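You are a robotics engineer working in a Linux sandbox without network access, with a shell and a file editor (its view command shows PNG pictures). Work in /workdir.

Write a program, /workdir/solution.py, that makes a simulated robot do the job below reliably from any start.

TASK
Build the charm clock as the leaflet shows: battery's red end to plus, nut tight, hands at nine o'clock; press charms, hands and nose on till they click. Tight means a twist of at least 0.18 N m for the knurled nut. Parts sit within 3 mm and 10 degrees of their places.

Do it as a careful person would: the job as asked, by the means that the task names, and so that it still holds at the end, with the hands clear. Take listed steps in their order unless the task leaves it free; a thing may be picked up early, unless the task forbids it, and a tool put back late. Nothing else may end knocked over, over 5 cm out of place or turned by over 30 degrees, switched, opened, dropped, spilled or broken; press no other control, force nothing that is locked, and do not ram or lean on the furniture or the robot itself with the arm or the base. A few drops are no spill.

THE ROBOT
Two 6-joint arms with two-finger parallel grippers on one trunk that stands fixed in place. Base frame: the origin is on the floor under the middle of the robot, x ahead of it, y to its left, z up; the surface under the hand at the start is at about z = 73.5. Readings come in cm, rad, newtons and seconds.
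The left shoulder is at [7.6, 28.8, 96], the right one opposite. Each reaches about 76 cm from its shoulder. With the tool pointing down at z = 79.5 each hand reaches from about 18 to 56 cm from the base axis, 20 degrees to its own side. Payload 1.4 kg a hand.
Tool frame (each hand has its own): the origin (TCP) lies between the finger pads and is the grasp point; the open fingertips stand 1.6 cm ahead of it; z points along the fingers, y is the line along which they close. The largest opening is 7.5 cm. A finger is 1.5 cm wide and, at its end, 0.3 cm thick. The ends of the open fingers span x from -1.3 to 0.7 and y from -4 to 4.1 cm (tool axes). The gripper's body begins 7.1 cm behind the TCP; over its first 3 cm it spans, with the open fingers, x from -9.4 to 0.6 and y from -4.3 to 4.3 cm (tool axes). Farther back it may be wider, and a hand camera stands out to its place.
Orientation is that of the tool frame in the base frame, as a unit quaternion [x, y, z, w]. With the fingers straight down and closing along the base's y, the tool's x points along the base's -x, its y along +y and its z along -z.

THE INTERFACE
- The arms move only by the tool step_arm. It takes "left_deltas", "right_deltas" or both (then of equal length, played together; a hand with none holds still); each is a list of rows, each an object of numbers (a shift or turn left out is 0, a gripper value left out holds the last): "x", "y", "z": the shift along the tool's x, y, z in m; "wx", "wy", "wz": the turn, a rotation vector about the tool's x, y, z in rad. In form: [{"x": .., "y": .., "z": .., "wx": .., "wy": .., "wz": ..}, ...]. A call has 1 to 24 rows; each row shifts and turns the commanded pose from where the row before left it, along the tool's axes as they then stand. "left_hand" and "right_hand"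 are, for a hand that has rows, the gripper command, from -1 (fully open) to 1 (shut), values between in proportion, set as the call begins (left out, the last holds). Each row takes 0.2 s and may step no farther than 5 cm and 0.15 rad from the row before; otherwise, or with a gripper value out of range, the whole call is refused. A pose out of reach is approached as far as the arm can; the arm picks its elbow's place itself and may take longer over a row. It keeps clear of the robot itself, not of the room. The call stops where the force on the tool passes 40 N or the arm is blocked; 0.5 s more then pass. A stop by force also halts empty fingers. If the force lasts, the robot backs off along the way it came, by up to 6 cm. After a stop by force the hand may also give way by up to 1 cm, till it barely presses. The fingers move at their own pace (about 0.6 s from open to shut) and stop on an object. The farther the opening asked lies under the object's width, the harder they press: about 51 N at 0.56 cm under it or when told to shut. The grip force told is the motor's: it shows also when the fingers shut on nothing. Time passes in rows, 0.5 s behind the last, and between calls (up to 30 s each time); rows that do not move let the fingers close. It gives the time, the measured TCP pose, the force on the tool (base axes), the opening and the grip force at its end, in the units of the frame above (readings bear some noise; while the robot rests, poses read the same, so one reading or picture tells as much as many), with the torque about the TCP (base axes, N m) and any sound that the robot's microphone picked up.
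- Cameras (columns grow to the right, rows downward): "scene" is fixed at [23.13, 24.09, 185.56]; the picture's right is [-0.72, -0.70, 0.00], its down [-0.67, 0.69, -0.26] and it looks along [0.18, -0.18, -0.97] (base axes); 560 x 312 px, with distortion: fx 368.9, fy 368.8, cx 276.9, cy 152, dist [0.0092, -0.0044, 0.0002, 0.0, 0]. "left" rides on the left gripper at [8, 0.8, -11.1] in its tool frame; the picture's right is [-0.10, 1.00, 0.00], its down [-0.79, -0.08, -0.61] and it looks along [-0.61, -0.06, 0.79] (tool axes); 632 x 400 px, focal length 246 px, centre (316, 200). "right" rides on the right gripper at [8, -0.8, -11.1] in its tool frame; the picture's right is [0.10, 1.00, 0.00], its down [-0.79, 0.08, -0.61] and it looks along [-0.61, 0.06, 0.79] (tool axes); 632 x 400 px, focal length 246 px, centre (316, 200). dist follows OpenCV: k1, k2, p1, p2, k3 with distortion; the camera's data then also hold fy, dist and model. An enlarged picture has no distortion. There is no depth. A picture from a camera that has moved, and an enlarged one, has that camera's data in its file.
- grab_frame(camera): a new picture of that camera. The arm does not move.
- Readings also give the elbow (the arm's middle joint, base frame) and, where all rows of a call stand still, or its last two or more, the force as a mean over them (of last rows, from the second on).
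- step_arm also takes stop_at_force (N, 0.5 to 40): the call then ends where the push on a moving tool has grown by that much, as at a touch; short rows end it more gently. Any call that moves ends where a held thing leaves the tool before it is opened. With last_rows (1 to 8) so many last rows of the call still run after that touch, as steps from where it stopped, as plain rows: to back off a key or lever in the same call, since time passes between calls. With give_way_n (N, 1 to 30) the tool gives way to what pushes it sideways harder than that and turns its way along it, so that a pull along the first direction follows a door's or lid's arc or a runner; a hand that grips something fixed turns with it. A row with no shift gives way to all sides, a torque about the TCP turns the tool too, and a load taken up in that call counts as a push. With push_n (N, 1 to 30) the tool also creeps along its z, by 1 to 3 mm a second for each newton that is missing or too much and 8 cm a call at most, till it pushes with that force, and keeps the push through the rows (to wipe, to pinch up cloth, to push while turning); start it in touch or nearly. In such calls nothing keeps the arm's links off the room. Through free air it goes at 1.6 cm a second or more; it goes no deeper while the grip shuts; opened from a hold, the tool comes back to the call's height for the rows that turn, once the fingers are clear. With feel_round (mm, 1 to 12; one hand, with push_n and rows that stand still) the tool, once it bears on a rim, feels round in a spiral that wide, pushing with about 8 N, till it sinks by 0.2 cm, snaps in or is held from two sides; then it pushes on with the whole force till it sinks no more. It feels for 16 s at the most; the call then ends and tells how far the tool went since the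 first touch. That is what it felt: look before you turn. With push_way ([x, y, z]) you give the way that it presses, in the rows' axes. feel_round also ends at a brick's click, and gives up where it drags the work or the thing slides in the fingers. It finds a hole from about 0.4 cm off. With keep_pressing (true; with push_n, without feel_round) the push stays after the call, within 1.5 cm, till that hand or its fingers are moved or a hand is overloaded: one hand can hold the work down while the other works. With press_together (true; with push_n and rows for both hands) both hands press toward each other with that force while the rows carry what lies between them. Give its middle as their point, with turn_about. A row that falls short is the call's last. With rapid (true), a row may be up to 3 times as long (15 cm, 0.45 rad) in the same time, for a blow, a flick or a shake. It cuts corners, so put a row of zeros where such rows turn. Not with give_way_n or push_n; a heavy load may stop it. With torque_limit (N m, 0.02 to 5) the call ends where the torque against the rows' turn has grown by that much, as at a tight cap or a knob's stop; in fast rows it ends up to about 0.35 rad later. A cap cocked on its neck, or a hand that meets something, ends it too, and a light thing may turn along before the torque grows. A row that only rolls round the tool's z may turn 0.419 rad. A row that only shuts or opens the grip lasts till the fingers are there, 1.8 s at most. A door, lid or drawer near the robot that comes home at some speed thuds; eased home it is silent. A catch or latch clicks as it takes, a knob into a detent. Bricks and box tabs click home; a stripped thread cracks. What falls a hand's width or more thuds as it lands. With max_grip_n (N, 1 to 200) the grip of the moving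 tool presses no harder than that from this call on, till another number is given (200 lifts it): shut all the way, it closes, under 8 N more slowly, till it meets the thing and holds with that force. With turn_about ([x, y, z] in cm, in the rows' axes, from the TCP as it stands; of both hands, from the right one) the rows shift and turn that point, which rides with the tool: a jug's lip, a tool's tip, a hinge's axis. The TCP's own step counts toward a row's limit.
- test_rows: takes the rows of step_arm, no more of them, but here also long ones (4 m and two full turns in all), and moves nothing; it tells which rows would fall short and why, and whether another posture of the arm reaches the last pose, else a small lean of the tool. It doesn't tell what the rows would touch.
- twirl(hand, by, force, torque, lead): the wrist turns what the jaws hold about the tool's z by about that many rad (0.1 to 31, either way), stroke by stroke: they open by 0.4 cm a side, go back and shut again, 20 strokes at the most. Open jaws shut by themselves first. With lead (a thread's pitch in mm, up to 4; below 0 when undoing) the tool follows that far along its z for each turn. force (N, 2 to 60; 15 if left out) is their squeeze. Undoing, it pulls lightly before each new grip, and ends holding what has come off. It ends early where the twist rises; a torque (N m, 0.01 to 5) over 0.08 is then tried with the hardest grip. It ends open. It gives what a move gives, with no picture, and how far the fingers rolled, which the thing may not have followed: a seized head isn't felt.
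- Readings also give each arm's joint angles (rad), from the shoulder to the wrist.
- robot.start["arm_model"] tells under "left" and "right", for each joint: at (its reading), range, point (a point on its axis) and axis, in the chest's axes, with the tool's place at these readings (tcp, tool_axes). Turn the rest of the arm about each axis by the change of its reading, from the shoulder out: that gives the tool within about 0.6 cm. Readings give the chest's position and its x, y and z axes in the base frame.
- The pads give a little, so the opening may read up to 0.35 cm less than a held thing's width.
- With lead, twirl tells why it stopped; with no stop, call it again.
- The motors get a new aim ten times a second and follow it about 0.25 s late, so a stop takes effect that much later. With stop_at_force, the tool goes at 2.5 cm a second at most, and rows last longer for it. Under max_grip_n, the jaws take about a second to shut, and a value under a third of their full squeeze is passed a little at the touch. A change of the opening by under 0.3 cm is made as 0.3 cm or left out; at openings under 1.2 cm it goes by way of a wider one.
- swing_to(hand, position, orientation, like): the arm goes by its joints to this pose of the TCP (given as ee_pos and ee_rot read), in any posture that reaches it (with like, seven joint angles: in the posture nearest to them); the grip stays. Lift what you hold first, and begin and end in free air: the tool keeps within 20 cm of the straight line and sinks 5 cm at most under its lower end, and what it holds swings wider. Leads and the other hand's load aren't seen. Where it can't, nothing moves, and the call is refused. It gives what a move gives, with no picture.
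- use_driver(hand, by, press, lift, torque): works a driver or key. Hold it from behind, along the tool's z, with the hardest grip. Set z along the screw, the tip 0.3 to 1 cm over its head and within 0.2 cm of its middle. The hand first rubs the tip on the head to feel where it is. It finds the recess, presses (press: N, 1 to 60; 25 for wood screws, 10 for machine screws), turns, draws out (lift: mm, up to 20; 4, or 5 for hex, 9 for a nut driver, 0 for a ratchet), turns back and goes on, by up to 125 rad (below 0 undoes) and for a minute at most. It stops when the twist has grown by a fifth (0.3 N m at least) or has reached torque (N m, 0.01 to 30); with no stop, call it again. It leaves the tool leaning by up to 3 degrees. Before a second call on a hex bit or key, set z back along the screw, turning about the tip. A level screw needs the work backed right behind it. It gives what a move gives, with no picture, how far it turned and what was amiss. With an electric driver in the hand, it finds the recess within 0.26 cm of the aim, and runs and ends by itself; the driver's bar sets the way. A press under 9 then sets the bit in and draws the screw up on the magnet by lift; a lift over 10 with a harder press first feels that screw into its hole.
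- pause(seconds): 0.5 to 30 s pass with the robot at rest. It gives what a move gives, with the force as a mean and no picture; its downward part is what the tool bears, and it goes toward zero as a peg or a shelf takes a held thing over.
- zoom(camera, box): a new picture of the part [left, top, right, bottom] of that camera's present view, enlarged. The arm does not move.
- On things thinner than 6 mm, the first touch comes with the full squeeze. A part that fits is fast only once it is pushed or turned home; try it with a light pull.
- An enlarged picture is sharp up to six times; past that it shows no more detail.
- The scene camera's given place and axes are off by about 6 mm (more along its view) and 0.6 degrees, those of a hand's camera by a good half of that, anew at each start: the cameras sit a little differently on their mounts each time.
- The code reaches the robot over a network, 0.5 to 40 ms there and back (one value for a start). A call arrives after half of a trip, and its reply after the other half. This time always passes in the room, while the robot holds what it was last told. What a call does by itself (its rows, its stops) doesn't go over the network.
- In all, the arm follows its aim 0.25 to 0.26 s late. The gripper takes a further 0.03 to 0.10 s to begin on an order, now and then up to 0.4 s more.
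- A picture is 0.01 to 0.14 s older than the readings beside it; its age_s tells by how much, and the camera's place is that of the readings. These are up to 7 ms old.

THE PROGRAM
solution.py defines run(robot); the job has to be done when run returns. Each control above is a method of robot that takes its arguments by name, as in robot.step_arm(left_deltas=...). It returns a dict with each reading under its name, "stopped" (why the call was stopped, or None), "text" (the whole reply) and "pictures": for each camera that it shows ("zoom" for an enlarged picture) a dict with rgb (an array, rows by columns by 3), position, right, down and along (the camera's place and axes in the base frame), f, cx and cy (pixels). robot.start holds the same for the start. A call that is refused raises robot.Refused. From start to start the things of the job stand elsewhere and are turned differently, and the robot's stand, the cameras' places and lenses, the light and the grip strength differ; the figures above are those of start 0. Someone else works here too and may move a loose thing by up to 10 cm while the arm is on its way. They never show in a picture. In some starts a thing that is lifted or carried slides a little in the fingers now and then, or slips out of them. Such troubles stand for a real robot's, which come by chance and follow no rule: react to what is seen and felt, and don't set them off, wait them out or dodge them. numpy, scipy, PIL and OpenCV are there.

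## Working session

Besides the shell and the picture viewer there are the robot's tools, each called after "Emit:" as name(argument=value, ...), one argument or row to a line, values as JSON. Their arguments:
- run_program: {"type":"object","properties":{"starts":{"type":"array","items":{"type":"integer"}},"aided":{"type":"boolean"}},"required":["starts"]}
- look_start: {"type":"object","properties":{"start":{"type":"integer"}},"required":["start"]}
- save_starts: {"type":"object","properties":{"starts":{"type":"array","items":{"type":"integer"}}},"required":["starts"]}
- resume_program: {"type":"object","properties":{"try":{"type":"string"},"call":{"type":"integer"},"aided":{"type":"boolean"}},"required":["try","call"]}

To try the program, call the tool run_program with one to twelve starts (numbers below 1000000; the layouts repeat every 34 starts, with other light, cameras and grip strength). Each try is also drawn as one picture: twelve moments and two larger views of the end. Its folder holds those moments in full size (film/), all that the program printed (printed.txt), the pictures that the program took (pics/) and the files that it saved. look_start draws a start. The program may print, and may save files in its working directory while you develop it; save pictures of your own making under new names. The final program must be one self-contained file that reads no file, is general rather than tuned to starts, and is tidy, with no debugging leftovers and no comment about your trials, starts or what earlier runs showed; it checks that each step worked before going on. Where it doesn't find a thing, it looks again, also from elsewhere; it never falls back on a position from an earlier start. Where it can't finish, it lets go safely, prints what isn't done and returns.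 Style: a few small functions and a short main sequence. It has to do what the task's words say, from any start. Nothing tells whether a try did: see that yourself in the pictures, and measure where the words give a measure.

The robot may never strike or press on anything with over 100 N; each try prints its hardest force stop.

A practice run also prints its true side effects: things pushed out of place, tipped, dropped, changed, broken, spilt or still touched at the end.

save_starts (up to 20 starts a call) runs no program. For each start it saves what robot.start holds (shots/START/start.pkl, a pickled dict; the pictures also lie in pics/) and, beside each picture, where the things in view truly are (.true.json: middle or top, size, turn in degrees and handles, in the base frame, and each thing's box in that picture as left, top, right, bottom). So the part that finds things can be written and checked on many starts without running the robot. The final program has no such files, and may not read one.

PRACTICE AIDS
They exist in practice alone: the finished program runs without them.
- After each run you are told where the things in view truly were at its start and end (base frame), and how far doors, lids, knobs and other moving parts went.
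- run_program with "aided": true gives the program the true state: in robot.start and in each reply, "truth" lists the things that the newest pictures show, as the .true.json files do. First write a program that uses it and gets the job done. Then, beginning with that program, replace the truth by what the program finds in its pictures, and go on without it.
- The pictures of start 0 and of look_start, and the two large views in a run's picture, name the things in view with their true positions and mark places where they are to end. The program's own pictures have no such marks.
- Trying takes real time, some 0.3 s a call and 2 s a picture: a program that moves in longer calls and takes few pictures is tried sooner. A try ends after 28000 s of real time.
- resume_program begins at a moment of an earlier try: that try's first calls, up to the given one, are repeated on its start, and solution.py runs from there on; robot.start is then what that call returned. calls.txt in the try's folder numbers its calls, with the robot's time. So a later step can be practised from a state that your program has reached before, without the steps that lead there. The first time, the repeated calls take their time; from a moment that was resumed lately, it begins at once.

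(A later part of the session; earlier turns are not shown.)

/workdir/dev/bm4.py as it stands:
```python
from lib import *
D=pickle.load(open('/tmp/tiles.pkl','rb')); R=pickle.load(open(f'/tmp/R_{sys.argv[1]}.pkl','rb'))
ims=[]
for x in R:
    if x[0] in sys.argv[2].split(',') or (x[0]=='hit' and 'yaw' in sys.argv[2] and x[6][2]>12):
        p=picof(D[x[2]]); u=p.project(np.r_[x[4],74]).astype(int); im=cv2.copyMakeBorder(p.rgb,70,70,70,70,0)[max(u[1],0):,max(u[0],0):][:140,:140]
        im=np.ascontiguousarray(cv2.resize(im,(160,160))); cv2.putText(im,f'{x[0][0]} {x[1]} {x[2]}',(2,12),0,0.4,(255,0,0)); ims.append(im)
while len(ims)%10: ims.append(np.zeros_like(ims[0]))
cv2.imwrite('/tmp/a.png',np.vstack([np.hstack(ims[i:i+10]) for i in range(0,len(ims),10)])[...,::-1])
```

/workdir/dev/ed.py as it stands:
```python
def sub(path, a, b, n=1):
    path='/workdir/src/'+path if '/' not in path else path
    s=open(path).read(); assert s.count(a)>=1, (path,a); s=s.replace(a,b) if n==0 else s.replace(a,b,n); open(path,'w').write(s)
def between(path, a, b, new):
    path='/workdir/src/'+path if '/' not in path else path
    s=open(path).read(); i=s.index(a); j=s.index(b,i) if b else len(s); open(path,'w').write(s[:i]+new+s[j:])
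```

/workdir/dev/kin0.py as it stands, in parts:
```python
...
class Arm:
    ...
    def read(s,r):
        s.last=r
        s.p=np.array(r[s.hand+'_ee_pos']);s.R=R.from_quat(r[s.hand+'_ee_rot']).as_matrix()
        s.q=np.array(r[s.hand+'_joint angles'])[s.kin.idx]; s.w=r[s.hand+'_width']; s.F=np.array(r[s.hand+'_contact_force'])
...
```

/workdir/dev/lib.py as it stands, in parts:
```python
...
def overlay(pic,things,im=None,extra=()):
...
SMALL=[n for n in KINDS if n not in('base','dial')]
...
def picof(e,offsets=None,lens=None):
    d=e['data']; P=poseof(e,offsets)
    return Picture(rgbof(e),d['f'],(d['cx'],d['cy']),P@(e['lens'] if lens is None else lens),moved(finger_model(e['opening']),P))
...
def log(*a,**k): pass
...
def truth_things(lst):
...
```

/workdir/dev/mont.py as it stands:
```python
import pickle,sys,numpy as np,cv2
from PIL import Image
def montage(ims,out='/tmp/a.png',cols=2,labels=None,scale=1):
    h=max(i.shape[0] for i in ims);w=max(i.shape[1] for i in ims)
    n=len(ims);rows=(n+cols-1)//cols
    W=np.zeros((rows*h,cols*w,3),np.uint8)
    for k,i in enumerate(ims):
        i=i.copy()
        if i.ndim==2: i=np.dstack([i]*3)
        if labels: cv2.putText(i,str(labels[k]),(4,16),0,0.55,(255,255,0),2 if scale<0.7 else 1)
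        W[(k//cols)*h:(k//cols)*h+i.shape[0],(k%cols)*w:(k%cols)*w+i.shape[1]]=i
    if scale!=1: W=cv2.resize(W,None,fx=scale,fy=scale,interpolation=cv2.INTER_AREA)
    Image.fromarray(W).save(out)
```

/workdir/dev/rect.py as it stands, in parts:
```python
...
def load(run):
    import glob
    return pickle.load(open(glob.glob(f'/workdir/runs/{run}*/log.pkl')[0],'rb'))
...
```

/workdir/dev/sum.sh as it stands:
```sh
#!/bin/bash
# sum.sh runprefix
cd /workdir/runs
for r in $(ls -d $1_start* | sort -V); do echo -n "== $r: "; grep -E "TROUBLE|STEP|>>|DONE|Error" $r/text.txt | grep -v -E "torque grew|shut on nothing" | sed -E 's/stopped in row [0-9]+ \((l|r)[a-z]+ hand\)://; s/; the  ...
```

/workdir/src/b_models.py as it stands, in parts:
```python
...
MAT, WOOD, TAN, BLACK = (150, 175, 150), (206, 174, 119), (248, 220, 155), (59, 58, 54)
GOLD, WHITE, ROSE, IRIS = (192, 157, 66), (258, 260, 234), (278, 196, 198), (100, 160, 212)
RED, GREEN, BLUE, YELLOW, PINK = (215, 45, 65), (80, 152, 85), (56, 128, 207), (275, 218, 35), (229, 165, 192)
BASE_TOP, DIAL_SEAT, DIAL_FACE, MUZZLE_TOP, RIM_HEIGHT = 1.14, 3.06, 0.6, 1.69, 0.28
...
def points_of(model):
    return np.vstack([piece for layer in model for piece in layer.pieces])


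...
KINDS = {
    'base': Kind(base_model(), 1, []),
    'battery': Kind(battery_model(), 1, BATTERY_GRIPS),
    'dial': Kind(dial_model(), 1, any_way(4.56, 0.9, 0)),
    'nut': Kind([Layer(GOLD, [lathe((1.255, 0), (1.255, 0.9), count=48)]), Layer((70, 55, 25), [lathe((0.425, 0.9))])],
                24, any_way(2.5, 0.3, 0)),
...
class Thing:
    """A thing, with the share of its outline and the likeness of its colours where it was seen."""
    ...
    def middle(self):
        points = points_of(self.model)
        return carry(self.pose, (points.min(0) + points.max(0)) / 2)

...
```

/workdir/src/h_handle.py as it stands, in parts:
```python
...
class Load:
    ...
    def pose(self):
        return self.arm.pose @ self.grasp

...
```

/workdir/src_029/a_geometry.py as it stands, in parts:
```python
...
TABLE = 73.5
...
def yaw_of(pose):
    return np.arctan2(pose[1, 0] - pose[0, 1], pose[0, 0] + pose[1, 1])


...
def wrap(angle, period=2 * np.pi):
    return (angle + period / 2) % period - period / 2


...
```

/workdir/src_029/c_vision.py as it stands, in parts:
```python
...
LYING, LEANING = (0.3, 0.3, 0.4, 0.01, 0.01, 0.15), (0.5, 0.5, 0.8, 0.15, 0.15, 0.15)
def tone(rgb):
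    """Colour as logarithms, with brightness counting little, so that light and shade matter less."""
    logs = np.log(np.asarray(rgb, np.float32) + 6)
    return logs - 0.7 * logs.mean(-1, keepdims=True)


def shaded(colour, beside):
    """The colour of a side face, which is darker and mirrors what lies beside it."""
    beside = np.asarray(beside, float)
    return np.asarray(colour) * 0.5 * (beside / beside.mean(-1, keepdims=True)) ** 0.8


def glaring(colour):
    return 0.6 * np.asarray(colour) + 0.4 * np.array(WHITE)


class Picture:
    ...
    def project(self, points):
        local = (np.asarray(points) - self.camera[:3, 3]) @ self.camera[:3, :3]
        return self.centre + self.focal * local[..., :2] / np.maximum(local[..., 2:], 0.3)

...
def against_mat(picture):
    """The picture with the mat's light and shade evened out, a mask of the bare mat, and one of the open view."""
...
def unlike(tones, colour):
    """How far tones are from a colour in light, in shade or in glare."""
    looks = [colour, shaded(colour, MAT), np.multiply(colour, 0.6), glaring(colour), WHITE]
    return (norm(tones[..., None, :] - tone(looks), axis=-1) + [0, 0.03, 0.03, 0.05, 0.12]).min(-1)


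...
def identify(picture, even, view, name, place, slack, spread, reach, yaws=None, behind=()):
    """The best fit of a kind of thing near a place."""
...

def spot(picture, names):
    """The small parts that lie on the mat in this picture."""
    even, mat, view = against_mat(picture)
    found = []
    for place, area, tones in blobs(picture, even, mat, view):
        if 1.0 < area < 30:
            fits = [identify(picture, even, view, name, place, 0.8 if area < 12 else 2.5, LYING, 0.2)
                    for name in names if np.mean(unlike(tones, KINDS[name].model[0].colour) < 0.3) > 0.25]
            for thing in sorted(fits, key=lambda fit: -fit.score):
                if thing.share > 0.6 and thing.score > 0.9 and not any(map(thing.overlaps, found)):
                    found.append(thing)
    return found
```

View /tmp/a.png

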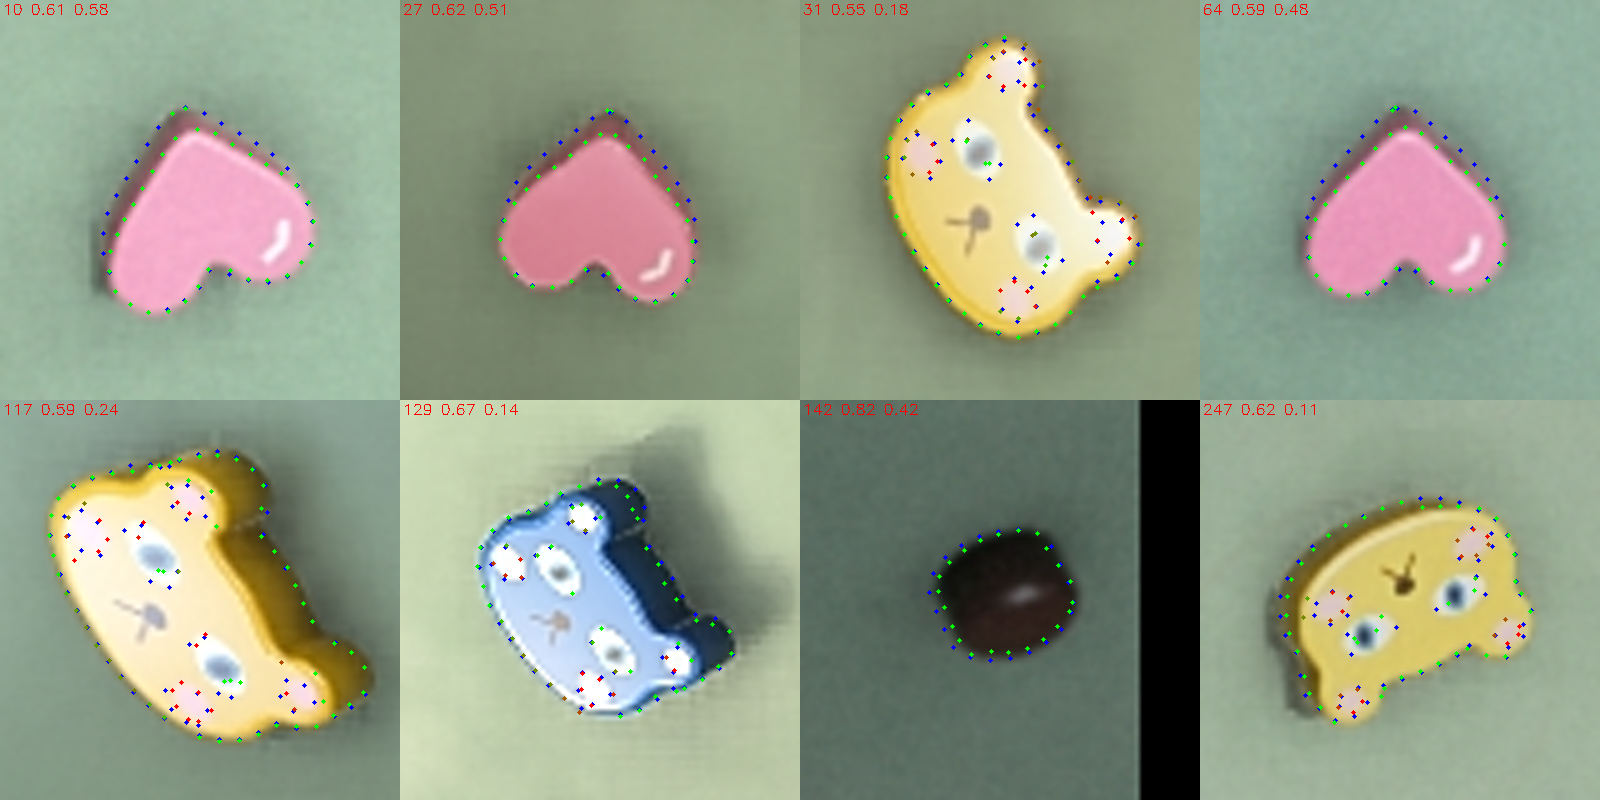

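```bash
cd /workdir/dev; cp -r ../src ../src_031; python - <<'E'
from ed import *
f='/workdir/src/c_vision.py'
sub(f,"""    logs = np.log(np.asarray(rgb, np.float32) + 6)
""","""    rgb = np.asarray(rgb, np.float32)
    logs = np.log(np.maximum(rgb, 0.2 * rgb.max(-1, keepdims=True)) + 6)
""")
sub(f,"""def glaring(colour):
    return 0.6 * np.asarray(colour) + 0.4 * np.array(WHITE)
""","""def glaring(colour, share=0.4):
    return (1 - share) * np.asarray(colour) + share * np.array(WHITE)
""")
sub(f,"""    looks = [colour, shaded(colour, MAT), np.multiply(colour, 0.6), glaring(colour), WHITE]
    return (norm(tones[..., None, :] - tone(looks), axis=-1) + [0, 0.03, 0.03, 0.05, 0.12]).min(-1)
""","""    looks = [colour, shaded(colour, MAT), np.multiply(colour, 0.6), *(glaring(colour, share) for share in (0.12, 0.25, 0.4, 0.65, 1))]
    return (norm(tones[..., None, :] - tone(looks), axis=-1) + [0, 0.03, 0.03, 0.02, 0.04, 0.05, 0.09, 0.12]).min(-1)
""")
sub(f,"thing.share > 0.6 and thing.score > 0.9","thing.share > 0.5 and thing.score > 0.75")
sub('/workdir/src/b_models.py',"(275, 218, 35), (229, 165, 192)","(245, 215, 70), (240, 165, 192)")
E
python bm2.py A; python bm4.py A miss,false,yaw
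```

```text
battery      hit 34 miss 2 false 0 wrongyaw 0 share [0.73 0.85] like [0.38 0.45]
nut          hit 47 miss 0 false 0 wrongyaw 0 share [0.94 0.99] like [0.45 0.56]
green bear   hit 52 miss 2 false 0 wrongyaw 0 share [0.82 0.92] like [0.2  0.39]
blue bear    hit 39 miss 3 false 0 wrongyaw 0 share [0.71 0.83] like [0.29 0.42]
yellow bear  hit 29 miss 2 false 0 wrongyaw 0 share [0.66 0.84] like [0.18 0.41]
red bear     hit 29 miss 2 false 1 wrongyaw 0 share [0.89 0.98] like [0.35 0.5 ]
heart        hit 185 miss 9 false 1 wrongyaw 0 share [0.67 0.92] like [0.16 0.53]
star         hit 159 miss 6 false 3 wrongyaw 0 share [0.71 0.89] like [0.24 0.56]
hour hand    hit 39 miss 1 false 9 wrongyaw 0 share [0.81 0.98] like [0.3  0.51]
minute hand  hit 34 miss 0 false 1 wrongyaw 0 share [0.83 0.97] like [0.25 0.47]
nose         hit 47 miss 0 false 2 wrongyaw 0 share [0.64 0.95] like [0.41 0.47]
false [('star', 16, array([0.67, 0.17])), ('hour hand', 76, array([0.89, 0.07])), ('hour hand', 77, array([0.75, 0.23])), ('star', 77, array([0.69, 0.14])), ('nose', 80, array([0.69, 0.28])), ('hour hand', 96, array([0.75, 0.1 ])), ('hour hand', 97, array([0.79, 0.11])), ('hour hand', 120, array([0.7 , 0.34])), ('hour hand', 125, array([0.67, 0.22])), ('red bear', 132, array([0.69, 0.07])), ('star', 138, array([0.53, 0.23])), ('heart', 147, array([0.86, 0.05])), ('hour hand', 149, array([0.7, 0.1])), ('minute hand', 162, array([0.8 , 0.16])), ('hour hand', 173, array([0.75, 0.29])), ('nose', 187, array([0.62, 0.13])), ('hour hand', 250, array([0.53, 0.22]))]
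miss [('battery', 43), ('battery', 44), ('heart', 72), ('hour hand', 72), ('red bear', 75), ('star', 75), ('green bear', 78), ('heart', 126), ('star', 126), ('blue bear', 147), ('green bear', 150), ('red bear', 183), ('heart', 183), ('star', 183), ('blue bear', 183), ('yellow bear', 192), ('yellow bear', 193), ('star', 198), ('heart', 201), ('blue bear', 201), ('heart', 234), ('heart', 234), ('heart', 234), ('heart', 235), ('heart', 235), ('star', 244), ('star', 245)]
283.2072265148163
```

View /tmp/a.png

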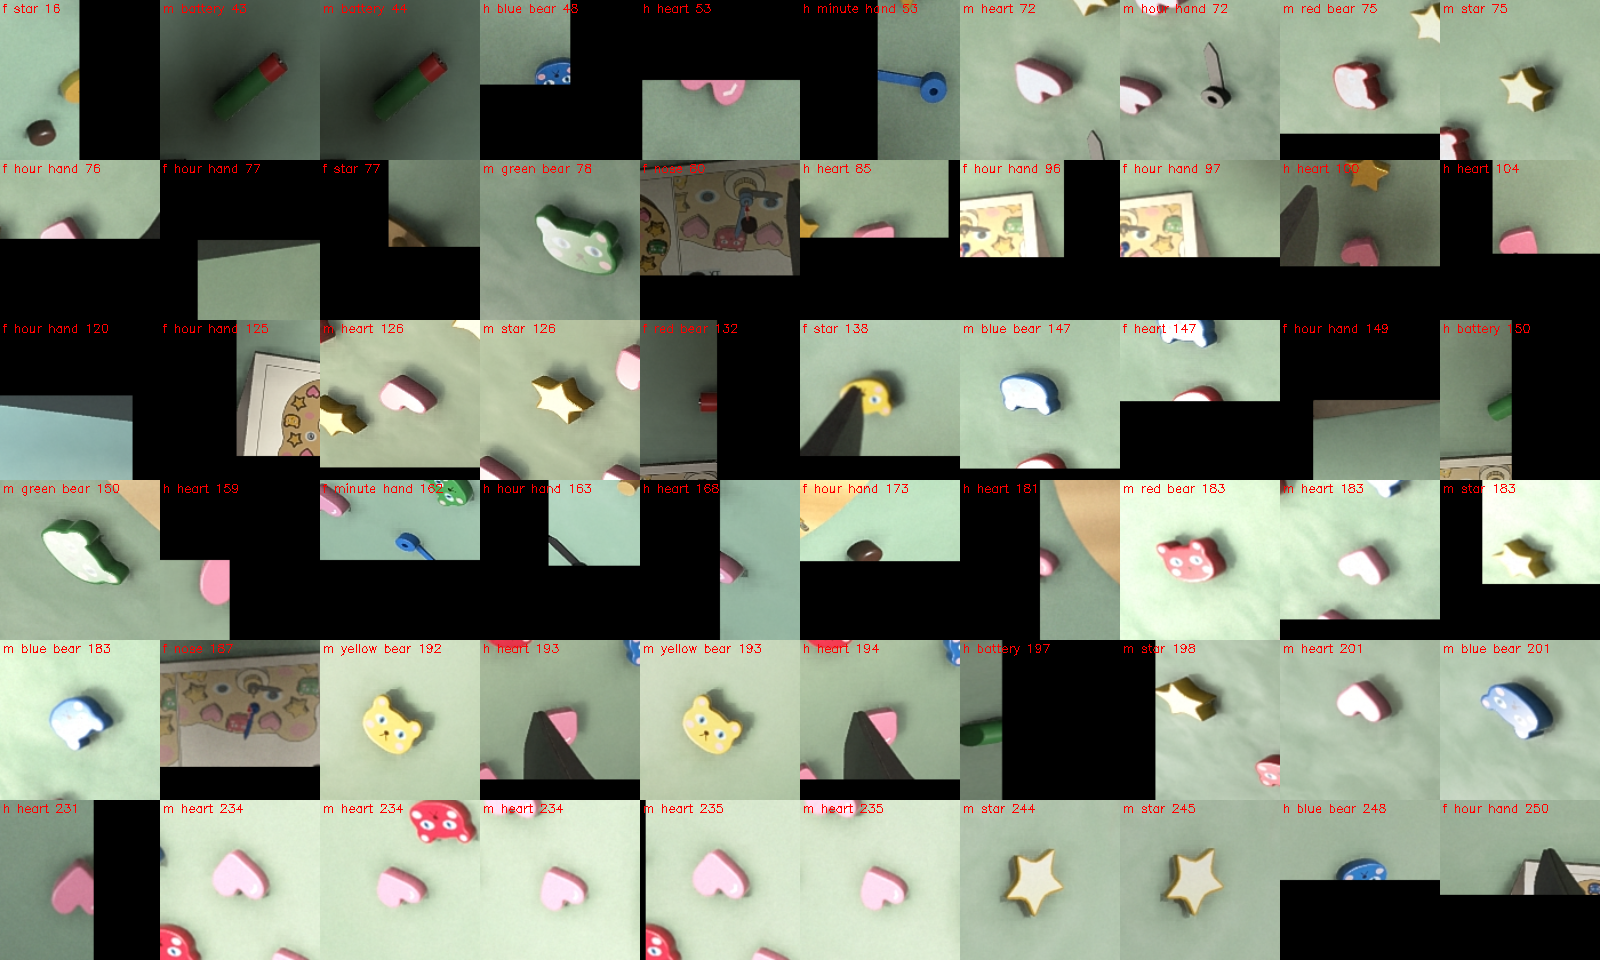

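```bash
cd /workdir/dev; cat > bm7.py <<'E'
from lib import *
import collections
D=pickle.load(open('/tmp/tiles.pkl','rb'))
G=collections.defaultdict(list)
for e in D:
    p=picof(e); even,mat,view=against_mat(p)
    G[e['run'],e['side']].append(p.smooth[mat][::20])
for k,v in G.items():
    a=np.vstack(v); out=[]
    for lo in (80,110,140,170,190,210,225,240):
        m=(a[:,1]>lo)&(a[:,1]<lo+12)
        out.append('  -  ' if m.sum()<100 else f'{np.median(np.log(a[m,1])-0.5*np.log(a[m,0]*a[m,2])):.3f}')
    print(k,*out)
E
python bm7.py
```

```text
('028_start17', 'left') 0.036 0.155 0.152 0.149 0.143 0.135   -     -  
('028_start17', 'right') 0.019 0.164 0.162 0.158 0.156 0.156   -     -  
('028_start3', 'left') 0.173 0.166 0.167 0.164 0.164   -     -     -  
('028_start3', 'right') 0.167 0.169 0.167 0.166 0.167   -     -     -  
('029_start4', 'left') 0.162 0.161 0.154 0.145 0.133   -     -     -  
('029_start4', 'right') 0.163 0.157 0.154 0.145 0.130 0.134 0.116   -  
('029_start6', 'left') 0.137 0.137 0.138 0.134 0.132   -     -     -  
('029_start6', 'right') 0.163 0.159 0.160 0.155   -     -     -     -  
('029_start7', 'left') 0.174 0.163 0.148 0.152 0.136   -     -     -  
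('029_start7', 'right') 0.157 0.156 0.155 0.151 0.146 0.143   -     -  
('029_start8', 'left')   -   0.151 0.148 0.152 0.153 0.151 0.147 0.134
('029_start8', 'right') 0.147 0.146 0.148 0.146 0.142   -     -     -  
('031_start0', 'left') 0.161 0.157 0.158 0.150 0.137   -     -     -  
('031_start0', 'right') 0.147 0.146 0.143 0.139 0.126 0.109 0.086 0.073
('031_start1', 'left') 0.140 0.134 0.138 0.139 0.134 0.133 0.108 0.086
('031_start1', 'right') 0.148 0.141 0.147 0.143 0.130 0.097 0.067 0.065
('031_start5', 'left')   -   0.160 0.157 0.154 0.145 0.141   -     -  
('031_start5', 'right')   -   0.156 0.156 0.148 0.144 0.135   -     -  
('031_start9', 'left') 0.165 0.150 0.154 0.148 0.144 0.136   -     -  
('031_start9', 'right')   -   0.168 0.162 0.164 0.161 0.154 0.153 0.151
('031_start10', 'left') 0.160 0.152 0.150 0.146 0.145 0.142 0.142 0.134
('031_start10', 'right') 0.158 0.151 0.151 0.148 0.140 0.106 0.088 0.007
('031_start11', 'left') 0.155 0.146 0.142 0.130 0.118 0.094   -     -  
('031_start11', 'right') 0.162 0.159 0.154 0.141 0.134 0.102   -     -  
('031_start12', 'left') 0.177 0.171 0.163 0.149 0.143   -     -     -  
('031_start12', 'right') 0.175 0.166 0.161 0.150   -     -     -     -  
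('031_start13', 'left')   -   0.132 0.129 0.126 0.126 0.114 0.098 0.073
('031_start13', 'right') 0.133 0.140 0.137 0.127 0.116   -     -     -  
```

```bash
cd /workdir/dev; python - <<'E'
from ed import *
f='/workdir/src/c_vision.py'
sub(f,"""    looks = [colour, shaded(colour, MAT), np.multiply(colour, 0.6), *(glaring(colour, share) for share in (0.12, 0.25, 0.4, 0.65, 1))]
    return (norm(tones[..., None, :] - tone(looks), axis=-1) + [0, 0.03, 0.03, 0.02, 0.04, 0.05, 0.09, 0.12]).min(-1)
""","""    looks = [colour, shaded(colour, MAT), np.multiply(colour, 0.6), np.minimum(glaring(colour, 0.25), [190, 205, 195]),
             *(glaring(colour, share) for share in (0.12, 0.25, 0.4, 0.65, 1))]
    return (norm(tones[..., None, :] - tone(looks), axis=-1) + [0, 0.03, 0.03, 0.06, 0.02, 0.04, 0.05, 0.09, 0.12]).min(-1)
""")
sub(f,'''"""How far tones are from a colour in light, in shade or in glare."""''','''"""How far tones are from a colour in light, in shade, overexposed or in glare."""''')
sub(f,"""                if thing.share > 0.5 and thing.score > 0.75 and not any(map(thing.overlaps, found)):
""","""                if thing.share > 0.5 and thing.score > 0.8 and in_view(picture, view, thing) and not any(map(thing.overlaps, found)):
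""")
sub(f,"""def spot(picture, names):""",'''def in_view(picture, view, thing):
    """Whether a thing lies inside the picture and mostly clear of the fingers."""
    pixels = picture.project(points_of(thing.layers))
    return ndimage.map_coordinates(view.astype(float), pixels.T[::-1], order=0).mean() > 0.9


def spot(picture, names):''')
E
python bm2.py B; cat > bm8.py <<'E'
import os; os.environ['OMP_NUM_THREADS']='1'; os.environ['OPENBLAS_NUM_THREADS']='1'
from lib import *
import lib, multiprocessing
cv2.setNumThreads(1)
if len(sys.argv)>2:
    for f in ('b_models','c_vision'): exec(open(f'/workdir/{sys.argv[2]}/{f}.py').read(), lib.__dict__)
D=pickle.load(open('/tmp/hovers.pkl','rb'))
def one(i):
    e=D[i]; p=lib.picof(e); T=[t for t in lib.truth_things(e['truth']) if t.name!='base']
    if not T: return []
    t=min(T,key=lambda t:norm(p.project(t.middle)-p.size/2))
    if norm(p.project(t.middle)-p.size/2)>130 or t.pose[2,3]>74 or t.name=='dial': return []
    even,_,view=lib.against_mat(p)
    m=lib.identify(p,even,view,t.name,np.r_[t.middle[:2],TABLE],2,LYING,0.25)
    return [(t.name,i,m.share,m.likeness,norm((m.middle-t.middle)[:2]),abs(np.degrees(wrap(yaw_of(m.pose)-yaw_of(t.pose),2*np.pi/KINDS[t.name].symmetry))),m.pose)]
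if __name__=='__main__':
    with multiprocessing.Pool(2) as P: R=sum(P.map(one,range(len(D)),8),[])
    pickle.dump(R,open(f'/tmp/H_{sys.argv[1]}.pkl','wb'))
    for n in SMALL:
        a=np.array([x[2:6] for x in R if x[0]==n])
        if len(a): print(f'{n:12s}',len(a),'share',np.percentile(a[:,0],[0,5,25,50]),'like',np.percentile(a[:,1],[0,5,50]),'off',np.percentile(a[:,2],[50,95,100]),'yaw',np.percentile(a[:,3],[50,95,100]))
E
python bm8.py old src_031; python bm8.py B
```

```text
battery      hit 34 miss 2 false 0 wrongyaw 0 share [0.73 0.85] like [0.38 0.45]
nut          hit 47 miss 0 false 1 wrongyaw 0 share [0.94 0.99] like [0.45 0.56]
green bear   hit 52 miss 2 false 0 wrongyaw 0 share [0.82 0.92] like [0.21 0.4 ]
blue bear    hit 39 miss 3 false 0 wrongyaw 0 share [0.71 0.83] like [0.3  0.43]
yellow bear  hit 31 miss 0 false 0 wrongyaw 0 share [0.66 0.84] like [0.16 0.41]
red bear     hit 29 miss 2 false 0 wrongyaw 0 share [0.89 0.98] like [0.36 0.5 ]
heart        hit 192 miss 2 false 3 wrongyaw 0 share [0.67 0.91] like [0.19 0.52]
star         hit 158 miss 7 false 0 wrongyaw 0 share [0.72 0.88] like [0.26 0.56]
hour hand    hit 39 miss 1 false 3 wrongyaw 0 share [0.81 0.98] like [0.3  0.51]
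minute hand  hit 34 miss 0 false 1 wrongyaw 0 share [0.83 0.97] like [0.26 0.47]
nose         hit 47 miss 0 false 1 wrongyaw 0 share [0.64 0.95] like [0.41 0.47]
false [('nut', 21, array([0.67, 0.35])), ('hour hand', 65, array([0.77, 0.2 ])), ('nose', 80, array([0.69, 0.28])), ('hour hand', 96, array([0.75, 0.1 ])), ('hour hand', 97, array([0.79, 0.11])), ('heart', 120, array([0.71, 0.15])), ('heart', 121, array([0.75, 0.15])), ('heart', 135, array([0.67, 0.17])), ('minute hand', 162, array([0.8 , 0.16]))]
miss [('battery', 43), ('battery', 44), ('hour hand', 72), ('red bear', 75), ('star', 75), ('star', 75), ('green bear', 78), ('star', 126), ('blue bear', 147), ('green bear', 150), ('red bear', 183), ('heart', 183), ('star', 183), ('blue bear', 183), ('star', 198), ('blue bear', 201), ('heart', 234), ('star', 244), ('star', 245)]
310.4432816505432
battery      65 share [0.   0.   0.48 0.76] like [0.   0.   0.32] off [0.22 0.71 0.92] yaw [  0.46 157.   157.  ]
nut          48 share [0.   0.09 0.77 0.87] like [0.   0.16 0.46] off [0.33 2.15 3.49] yaw [3.08 7.3  7.42]
green bear   49 share [0.74 0.75 0.85 0.89] like [0.16 0.19 0.35] off [0.19 0.62 0.9 ] yaw [0.25 1.15 1.85]
blue bear    21 share [0.8  0.8  0.83 0.89] like [0.31 0.34 0.38] off [0.22 0.63 0.66] yaw [0.46 0.77 1.41]
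yellow bear  19 share [0.65 0.83 0.9  0.95] like [0.22 0.27 0.32] off [0.44 0.86 1.14] yaw [0.33 1.24 1.45]
red bear     25 share [0.56 0.73 0.82 0.9 ] like [0.23 0.24 0.39] off [0.34 0.72 0.86] yaw [0.6  0.95 1.24]
heart        109 share [0.   0.15 0.36 0.7 ] like [0.   0.12 0.27] off [0.53 1.37 2.69] yaw [  1.09 179.56 179.98]
star         69 share [0.   0.77 0.89 0.95] like [0.   0.29 0.52] off [0.4  0.74 5.16] yaw [ 0.4  1.2 32. ]
hour hand    17 share [0.79 0.8  0.91 0.95] like [0.14 0.16 0.43] off [0.37 0.92 1.8 ] yaw [0.61 1.03 1.04]
minute hand  5 share [0.99 0.99 0.99 0.99] like [0.35 0.36 0.39] off [0.72 1.11 1.19] yaw [0.06 0.1  0.1 ]
battery      65 share [0.   0.21 0.53 0.76] like [0.   0.05 0.34] off [0.27 0.7  0.92] yaw [  0.46   9.72 157.  ]
nut          48 share [0.   0.13 0.75 0.86] like [0.   0.2  0.52] off [0.33 2.17 3.5 ] yaw [3.32 7.15 7.48]
green bear   49 share [0.74 0.75 0.85 0.89] like [0.17 0.21 0.38] off [0.19 0.62 0.9 ] yaw [0.25 1.15 1.86]
blue bear    21 share [0.79 0.8  0.84 0.89] like [0.38 0.39 0.43] off [0.22 0.63 0.66] yaw [0.48 0.81 1.41]
yellow bear  19 share [0.77 0.87 0.92 0.97] like [0.35 0.38 0.44] off [0.44 0.9  1.14] yaw [0.39 0.96 1.51]
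red bear     25 share [0.57 0.74 0.84 0.91] like [0.26 0.31 0.44] off [0.33 0.72 0.86] yaw [0.6  0.95 1.35]
heart        109 share [0.   0.19 0.36 0.7 ] like [0.   0.16 0.32] off [0.55 1.32 1.58] yaw [  1.13 179.44 179.86]
star         69 share [0.   0.77 0.89 0.95] like [0.   0.31 0.53] off [0.4  0.74 5.18] yaw [ 0.4  1.2 32. ]
hour hand    17 share [0.79 0.8  0.91 0.95] like [0.33 0.4  0.5 ] off [0.37 0.92 1.8 ] yaw [0.6  1.03 1.04]
minute hand  5 share [0.99 0.99 0.99 0.99] like [0.36 0.37 0.41] off [0.72 1.11 1.19] yaw [0.06 0.1  0.1 ]
```

```bash
cd /workdir/dev; cat > bm9.py <<'E'
from lib import *
import collections
D=pickle.load(open('/tmp/hovers.pkl','rb')); R=pickle.load(open(f'/tmp/H_{sys.argv[1]}.pkl','rb'))
bad=[x for x in R if x[2]<0.6 or x[5]>10]
print(collections.Counter((D[x[1]]['run'],x[0]) for x in bad))
ims=[]; n=collections.Counter()
for x in bad:
    e=D[x[1]]; n[e['run'],x[0]]+=1
    if n[e['run'],x[0]]>2: continue
    p=picof(e); im=overlay(p,[Thing(x[0],x[6],x[2])]); im=np.ascontiguousarray(cv2.resize(im,(316,200))); cv2.putText(im,f"{e['run']} {e['call']} {x[0]} {x[2]:.2f}",(2,12),0,0.4,(255,0,0)); ims.append(im)
while len(ims)%5: ims.append(np.zeros_like(ims[0]))
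cv2.imwrite('/tmp/a.png',np.vstack([np.hstack(ims[i:i+5]) for i in range(0,len(ims),5)])[...,::-1])
E
python bm9.py B
```

```text
Counter({('028_start17', 'heart'): 49, ('029_start9', 'battery'): 15, ('028_start17', 'nut'): 7, ('031_start9', 'battery'): 6, ('031_start0', 'star'): 2, ('029_start7', 'heart'): 1, ('031_start10', 'nut'): 1, ('031_start11', 'battery'): 1, ('031_start12', 'red bear'): 1, ('031_start13', 'battery'): 1})
```

View /tmp/a.png

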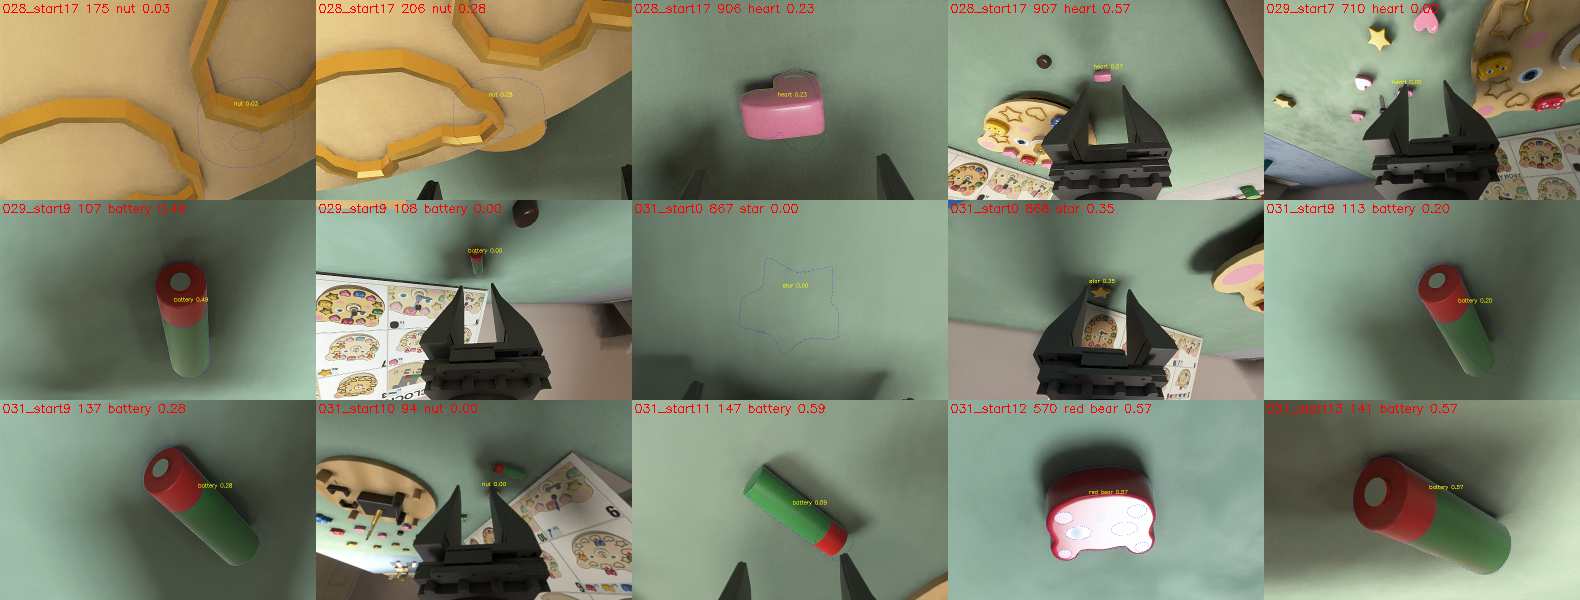

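```bash
cd /workdir; dev/sum.sh 031; grep -n -E "heart|TROUBLE|>>" runs/028_start17/text.txt | sed -n '/\[8[0-9][0-9]\]/p' | cut -c1-220 | head -30
```

```text
== 031_start0: [88]bat [145]dia [175]nut [408]gre [460]blu [497]yel [600]red [630]hea [661]hea [706]hea [733]hea [760]sta [804]sta [830]sta [865]sta [921]hou [953]min {[977] >> the arm was blocked (hand on something outside)} [1035]nos {[1140] TROUBLE the nose does not go on} {[1185] DONE} 
== 031_start1: [98]bat [139]dia [169]nut [382]gre [431]blu {[461] >> the force on the tool passed its limit at 40 N } {[506] TROUBLE the blue bear has slid too deep between the fi} [545]yel {[593] TROUBLE no yellow bear is to be seen} {[643] TROUBLE no yellow bear is to be seen} {[693] TROUBLE no yellow bear is to be seen} {[743] TROUBLE no yellow bear is to be seen} {[793] TROUBLE no yellow bear is to be seen} {[843] TROUBLE no yellow bear is to be seen} 
== 031_start5: [135]bat [191]dia [231]nut [414]gre [514]blu [540]yel [591]red [628]hea {[672] >> the held thing left the tool} [704]hea [756]hea [813]hea [850]sta [900]sta [928]sta [956]sta [993]hou [1050]min [1156]nos {[1246] DONE} 
== 031_start9: [109]bat {[124] TROUBLE the battery is out of reach} {[127] >> the arm was blocked} {[148] TROUBLE the battery is out of reach} {[151] >> the arm was blocked} [223]dia [296]nut {[366] TROUBLE the clock has moved} {[380] >> the force on the tool passed its limit at 40 N } {[619] TROUBLE the clock has moved} [754]gre [887]blu [955]yel [982]red [1028]hea [1059]hea {[1113] >> the arm was blocked} [1119]hea [1146]hea [1202]sta {[1221] >> the held thing left the tool} [1281]sta {[1327] >> the held thing left the tool} [1362]sta [1400]sta [1466]hou [1515]min [1566]nos {[1573] TROUBLE the nose is out of reach} {[1637] DONE} 
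== 031_start10: [91]bat {[109] >> the held thing left the tool} [143]dia [173]nut [349]gre [417]blu [448]yel {[476] TROUBLE no yellow bear is to be seen} {[506] TROUBLE no yellow bear is to be seen} {[536] TROUBLE no yellow bear is to be seen} {[566] TROUBLE no yellow bear is to be seen} {[596] TROUBLE no yellow bear is to be seen} {[626] TROUBLE no yellow bear is to be seen} 
== 031_start11: [99]bat [174]dia [204]nut {[204] TROUBLE the nut is out of reach} {[223] TROUBLE the nut is out of reach} [499]gre [526]blu [564]yel {[593] TROUBLE no yellow bear is to be seen} {[623] TROUBLE no yellow bear is to be seen} {[653] TROUBLE no yellow bear is to be seen} {[683] TROUBLE no yellow bear is to be seen} {[713] TROUBLE no yellow bear is to be seen} {[743] TROUBLE no yellow bear is to be seen} 
== 031_start12: [83]bat [130]dia {[142] >> the held thing left the tool} [175]nut [374]gre [421]blu [447]yel [520]red [593]hea [640]hea [671]hea [718]hea [775]sta {[795] >> the held thing left the tool} [848]sta [874]sta [901]sta [973]hou [1024]min [1071]nos {[1129] DONE} 
== 031_start13: [131]bat [185]dia [249]nut [460]gre [509]blu [535]yel {[575] TROUBLE no yellow bear is to be seen} {[617] TROUBLE no yellow bear is to be seen} {[659] TROUBLE no yellow bear is to be seen} {[701] TROUBLE no yellow bear is to be seen} {[743] TROUBLE no yellow bear is to be seen} {[785] TROUBLE no yellow bear is to be seen} 
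427:[810] SNAP heart
428:[810] STEP 9 heart
429:[810] route heart [ 46.77 -16.73] 0.02 right final pitch 0.0 width 2.35
430:[812] hover heart 0.75 0.45 [ 0.24 -0.1   0.01] 0.22 z -0.03
432:[819] held heart [0.16, 0.1, 0.17, 0.04] [ 0.1   0.13  0.02 -0.01  0.01  0.14] 1.05
435:[823] held heart [0.04, 0.07, 0.03, 0.04] [-0.02  0.04  0.   -0.    0.   -0.16] 1.05
443:[834] held heart [0.01, 0.07, 0.05, 0.02] [-0.06  0.08  0.   -0.01 -0.   -0.56] 1.05
452:[846] held heart [0.09, 0.16, 0.11, 0.17] [-0.13  0.08 -0.01  0.01 -0.   -1.72] 1.05
462:[859] held heart [0.06, 0.04, 0.08, 0.06] [-0.11  0.03 -0.01 -0.01 -0.02 -0.21] 1.05
470:[870] held heart [0.02, 0.04, 0.07, 0.02] [-0.03  0.04 -0.   -0.01 -0.01 -0.94] 1.05
480:[883] held heart [0.06, 0.13, 0.09, 0.08] [-0.14  0.04 -0.01  0.01 -0.   -0.82] 1.05
488:[893] TROUBLE the heart does not go on
489:[897] held heart [0.19, 0.1, 0.2, 0.03] [ 0.1   0.13  0.02 -0.01  0.01 -0.55] 1.05
```

```bash
cd /workdir; grep -E "STEP|route|hover|TROUBLE|>>|gripped|held|put|MISS|round" runs/031_start9/text.txt | sed -n 1,75p | cut -c1-200
```

```text
[85] route nut [63.47 -1.  ] 2.28 right [36. 16.] pitch 42.0 width 2.5
[87] hover nut 0.85 0.51 0.05 [ 0.55 -0.58 -0.05] -4.76 z -0.08
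[90]    round 0.82 by reading [0.14 0.1  0.26] seen [0.13 0.12 0.31]
[94]    round 0.82 by reading [0.37 0.19 0.67] seen [0.32 0.2  0.63]
[98]    round 0.81 by reading [-0.04  0.03  0.13] seen [-0.02  0.01  0.15]
[101] gripped 2.35 2.5 [0.26 0.16 0.45] 54.8
[102] held nut [0.83] [-0.28 -0.17 -0.25 -0.37  0.53  0.55] 2.35
[105] held nut [0.77] [ 0.02  0.02 -0.01  0.02  0.08 -1.22] 2.35
[106] put [ 0.23 -0.14 -0.1 ] [1.1, -0.8, 0.3]
[109] STEP 0 battery
[109] route battery [65.48 17.03] 4.04 left [28. 10.] pitch 36.0 width 2.0
[113] hover battery 0.18 0.16 0.02 [ 0.06  1.47 -0.01] 9.67 z 0.09
[118] route battery [65.83 18.16] 1.93 left [24. 16.] pitch 42.0 width 1.38
[120] hover battery 0.69 0.09 0.68 [ 0.4  -0.17 -0.12] -0.36 z -0.12
[123]    round 0.46 by reading [0.59 0.04 0.59] seen [ 0.74 -0.01  0.84]
[124] TROUBLE the battery is out of reach
[127]    >> stopped in row 12 (left hand): the arm was blocked; the commanded pose is now the measured one
[127] TROUBLE the left arm met something: stopped in row 12 (left hand): the arm was blocked; the commanded pose is now the measured one
[134] route battery [65.64 16.96] 4.29 left [24. 24.] pitch 36.0 width 2.0
[137] hover battery 0.21 0.22 0.01 [-0.04  1.57 -0.22] 11.54 z -0.12
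[142] route battery [65.75 18.17] 2.18 left [24. 16.] pitch 42.0 width 1.38
[144] hover battery 0.39 0.08 0.68 [ 0.36 -0.12 -0.41] -0.04 z -0.31
[147]    round 0.46 by reading [ 0.76 -0.09  1.15] seen [ 0.78 -0.09  1.18]
[148] TROUBLE the battery is out of reach
[151]    >> stopped in row 12 (left hand): the arm was blocked; the commanded pose is now the measured one
[151] TROUBLE the left arm met something: stopped in row 12 (left hand): the arm was blocked; the commanded pose is now the measured one
[158] route battery [65.63 16.94] 4.17 left [28. 10.] pitch -42.0 width 4.9
[161] hover battery 0.27 0.34 0.0 [-1.05  1.23 -0.24] 2.05 z -0.13
[167] route battery [66.37 18.13] 2.44 left [24. 16.] pitch 42.0 width 1.38
[169] hover battery 0.49 0.11 0.72 [-0.2  -0.05 -0.3 ] 0.44 z -0.33
[172]    round 0.47 by reading [ 0.07 -0.03  0.17] seen [0.18 0.03 0.21]
[176]    round 0.43 by reading [0.06 0.14 0.56] seen [0.05 0.16 0.53]
[180]    round 0.42 by reading [-0.07 -0.08  0.05] seen [-0.05 -0.09  0.05]
[183] gripped 1.28 1.38 [-0.06 -0.07 -0.07] 51.6
[184] held battery [0.58] [-0.01  0.    0.1   0.03 -0.26 -0.18] 1.28
[188] held battery [0.87] [ 0.04 -0.01  0.01  0.02 -0.03  0.01] 1.28
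[189] put [-0.09  0.01 -0.31] [-0.8, 0.0, 0.7]
[192] route battery [23.91 16.01] 0.02 left final pitch 6.0 width 1.38
[195] hover battery 0.77 0.33 0.77 [-0.21  0.06 -0.42] -0.3 z -0.42
[198]    round 0.7 by reading [-0.02  0.06 -0.04] seen [-0.05  0.21  0.13]
[202]    round 0.68 by reading [-0.05 -0.05  0.03] seen [-0.08 -0.09  0.06]
[205] gripped 1.29 1.38 [-0.14  0.01 -0.08] 57.7
[206] held battery [0.78] [-0.07 -0.    0.1  -0.   -0.1  -0.26] 1.29
[211] held battery [0.51, 0.63, 0.63, 0.63] [-0.13  0.02  0.15  0.23  1.63 -0.06] 1.29
[216]    MISS battery left aim [0. 0.] miss [-0.06  0.96  4.24] tips 0.1
[223] STEP 1 dial
[223] route dial [40.66 32.27] 0.42 left final pitch 18.0 width 4.56
[225] hover dial 0.1 0.2 0.92 [ 0.62 -0.02 -0.16] 0.05 z -0.33
[228]    round 0.93 by reading [-0.09 -0.   -0.12] seen [-0.17  0.01  0.05]
[231] gripped 4.51 4.56 [-0.2  -0.06  0.05] 54.3
[232] held dial [0.91] [-0.04 -0.01  0.01  0.06  0.2   0.12] 4.51
[235] held dial [0.91] [-0.    0.   -0.   -0.02 -0.    0.01] 4.51
[239]    MISS dial left aim [0. 0.] miss [-3.31  3.24 52.58] tips 0.94
[243] held dial [0.92] [ 0.    0.    0.03  0.08 -0.03  0.03] 4.51
[249]    MISS dial left aim [0. 0.] miss [-0.76  0.08 41.56] tips 0.92
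[253] held dial [0.91] [-0.   -0.    0.   -0.01  0.02  0.01] 4.51
[260]    MISS dial left aim [-2.7  1.3] miss [ 2.01 -0.48 46.89] tips 0.92
[264] held dial [0.93] [-0.   -0.    0.    0.    0.01  0.02] 4.51
[268]    MISS dial left aim [ 1.87 -2.35] miss [ 5.44 -5.63 53.1 ] tips 0.91
[272] held dial [0.93] [-0.   -0.   -0.   -0.01  0.05  0.01] 4.51
[290]    MISS dial left aim [-0.67  2.92] miss [ 0.36  2.7  -0.48] tips 0.92
[296] STEP 2 nut
[296] route nut [36.23 15.86] 0.42 left final pitch 18.0 width 2.5
[298] hover nut 0.94 0.53 0.92 [ 0.24 -0.15 -0.18] -5.46 z -0.18
[301]    round 0.87 by reading [0.07 0.08 0.03] seen [0.01 0.12 0.27]
[305]    round 0.9 by reading [-0.08 -0.05  0.06] seen [-0.11 -0.04  0.08]
[308] gripped 2.48 2.5 [-0.11  0.05  0.01] 55.0
[309] held nut [0.95] [ 0.06 -0.01  0.05 -0.13 -0.31 -0.23] 2.48
[313] held nut [0.72] [ 0.03 -0.01 -0.04  0.02  0.22  0.27] 2.48
[322]    MISS nut left aim [0. 0.] miss [ 0.36 -0.39  4.84] tips 0.37
[336]    >> stopped in row 3 (left hand): the torque grew by the amount asked; the commanded pose is now the measured one
[366] TROUBLE the clock has moved
[380]    >> stopped in row 5 (left hand): the force on the tool passed its limit at 40 N (the readings are from after the stop); the commanded pose is now the measured one
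[380] TROUBLE the left arm met something: stopped in row 5 (left hand): the force on the tool passed its limit at 40 N (the readings are from after the stop); the commanded pose is now the measured on
[392]    >> stopped in row 10 (left hand): the torque grew by the amount asked; the commanded pose is now the measured one
```

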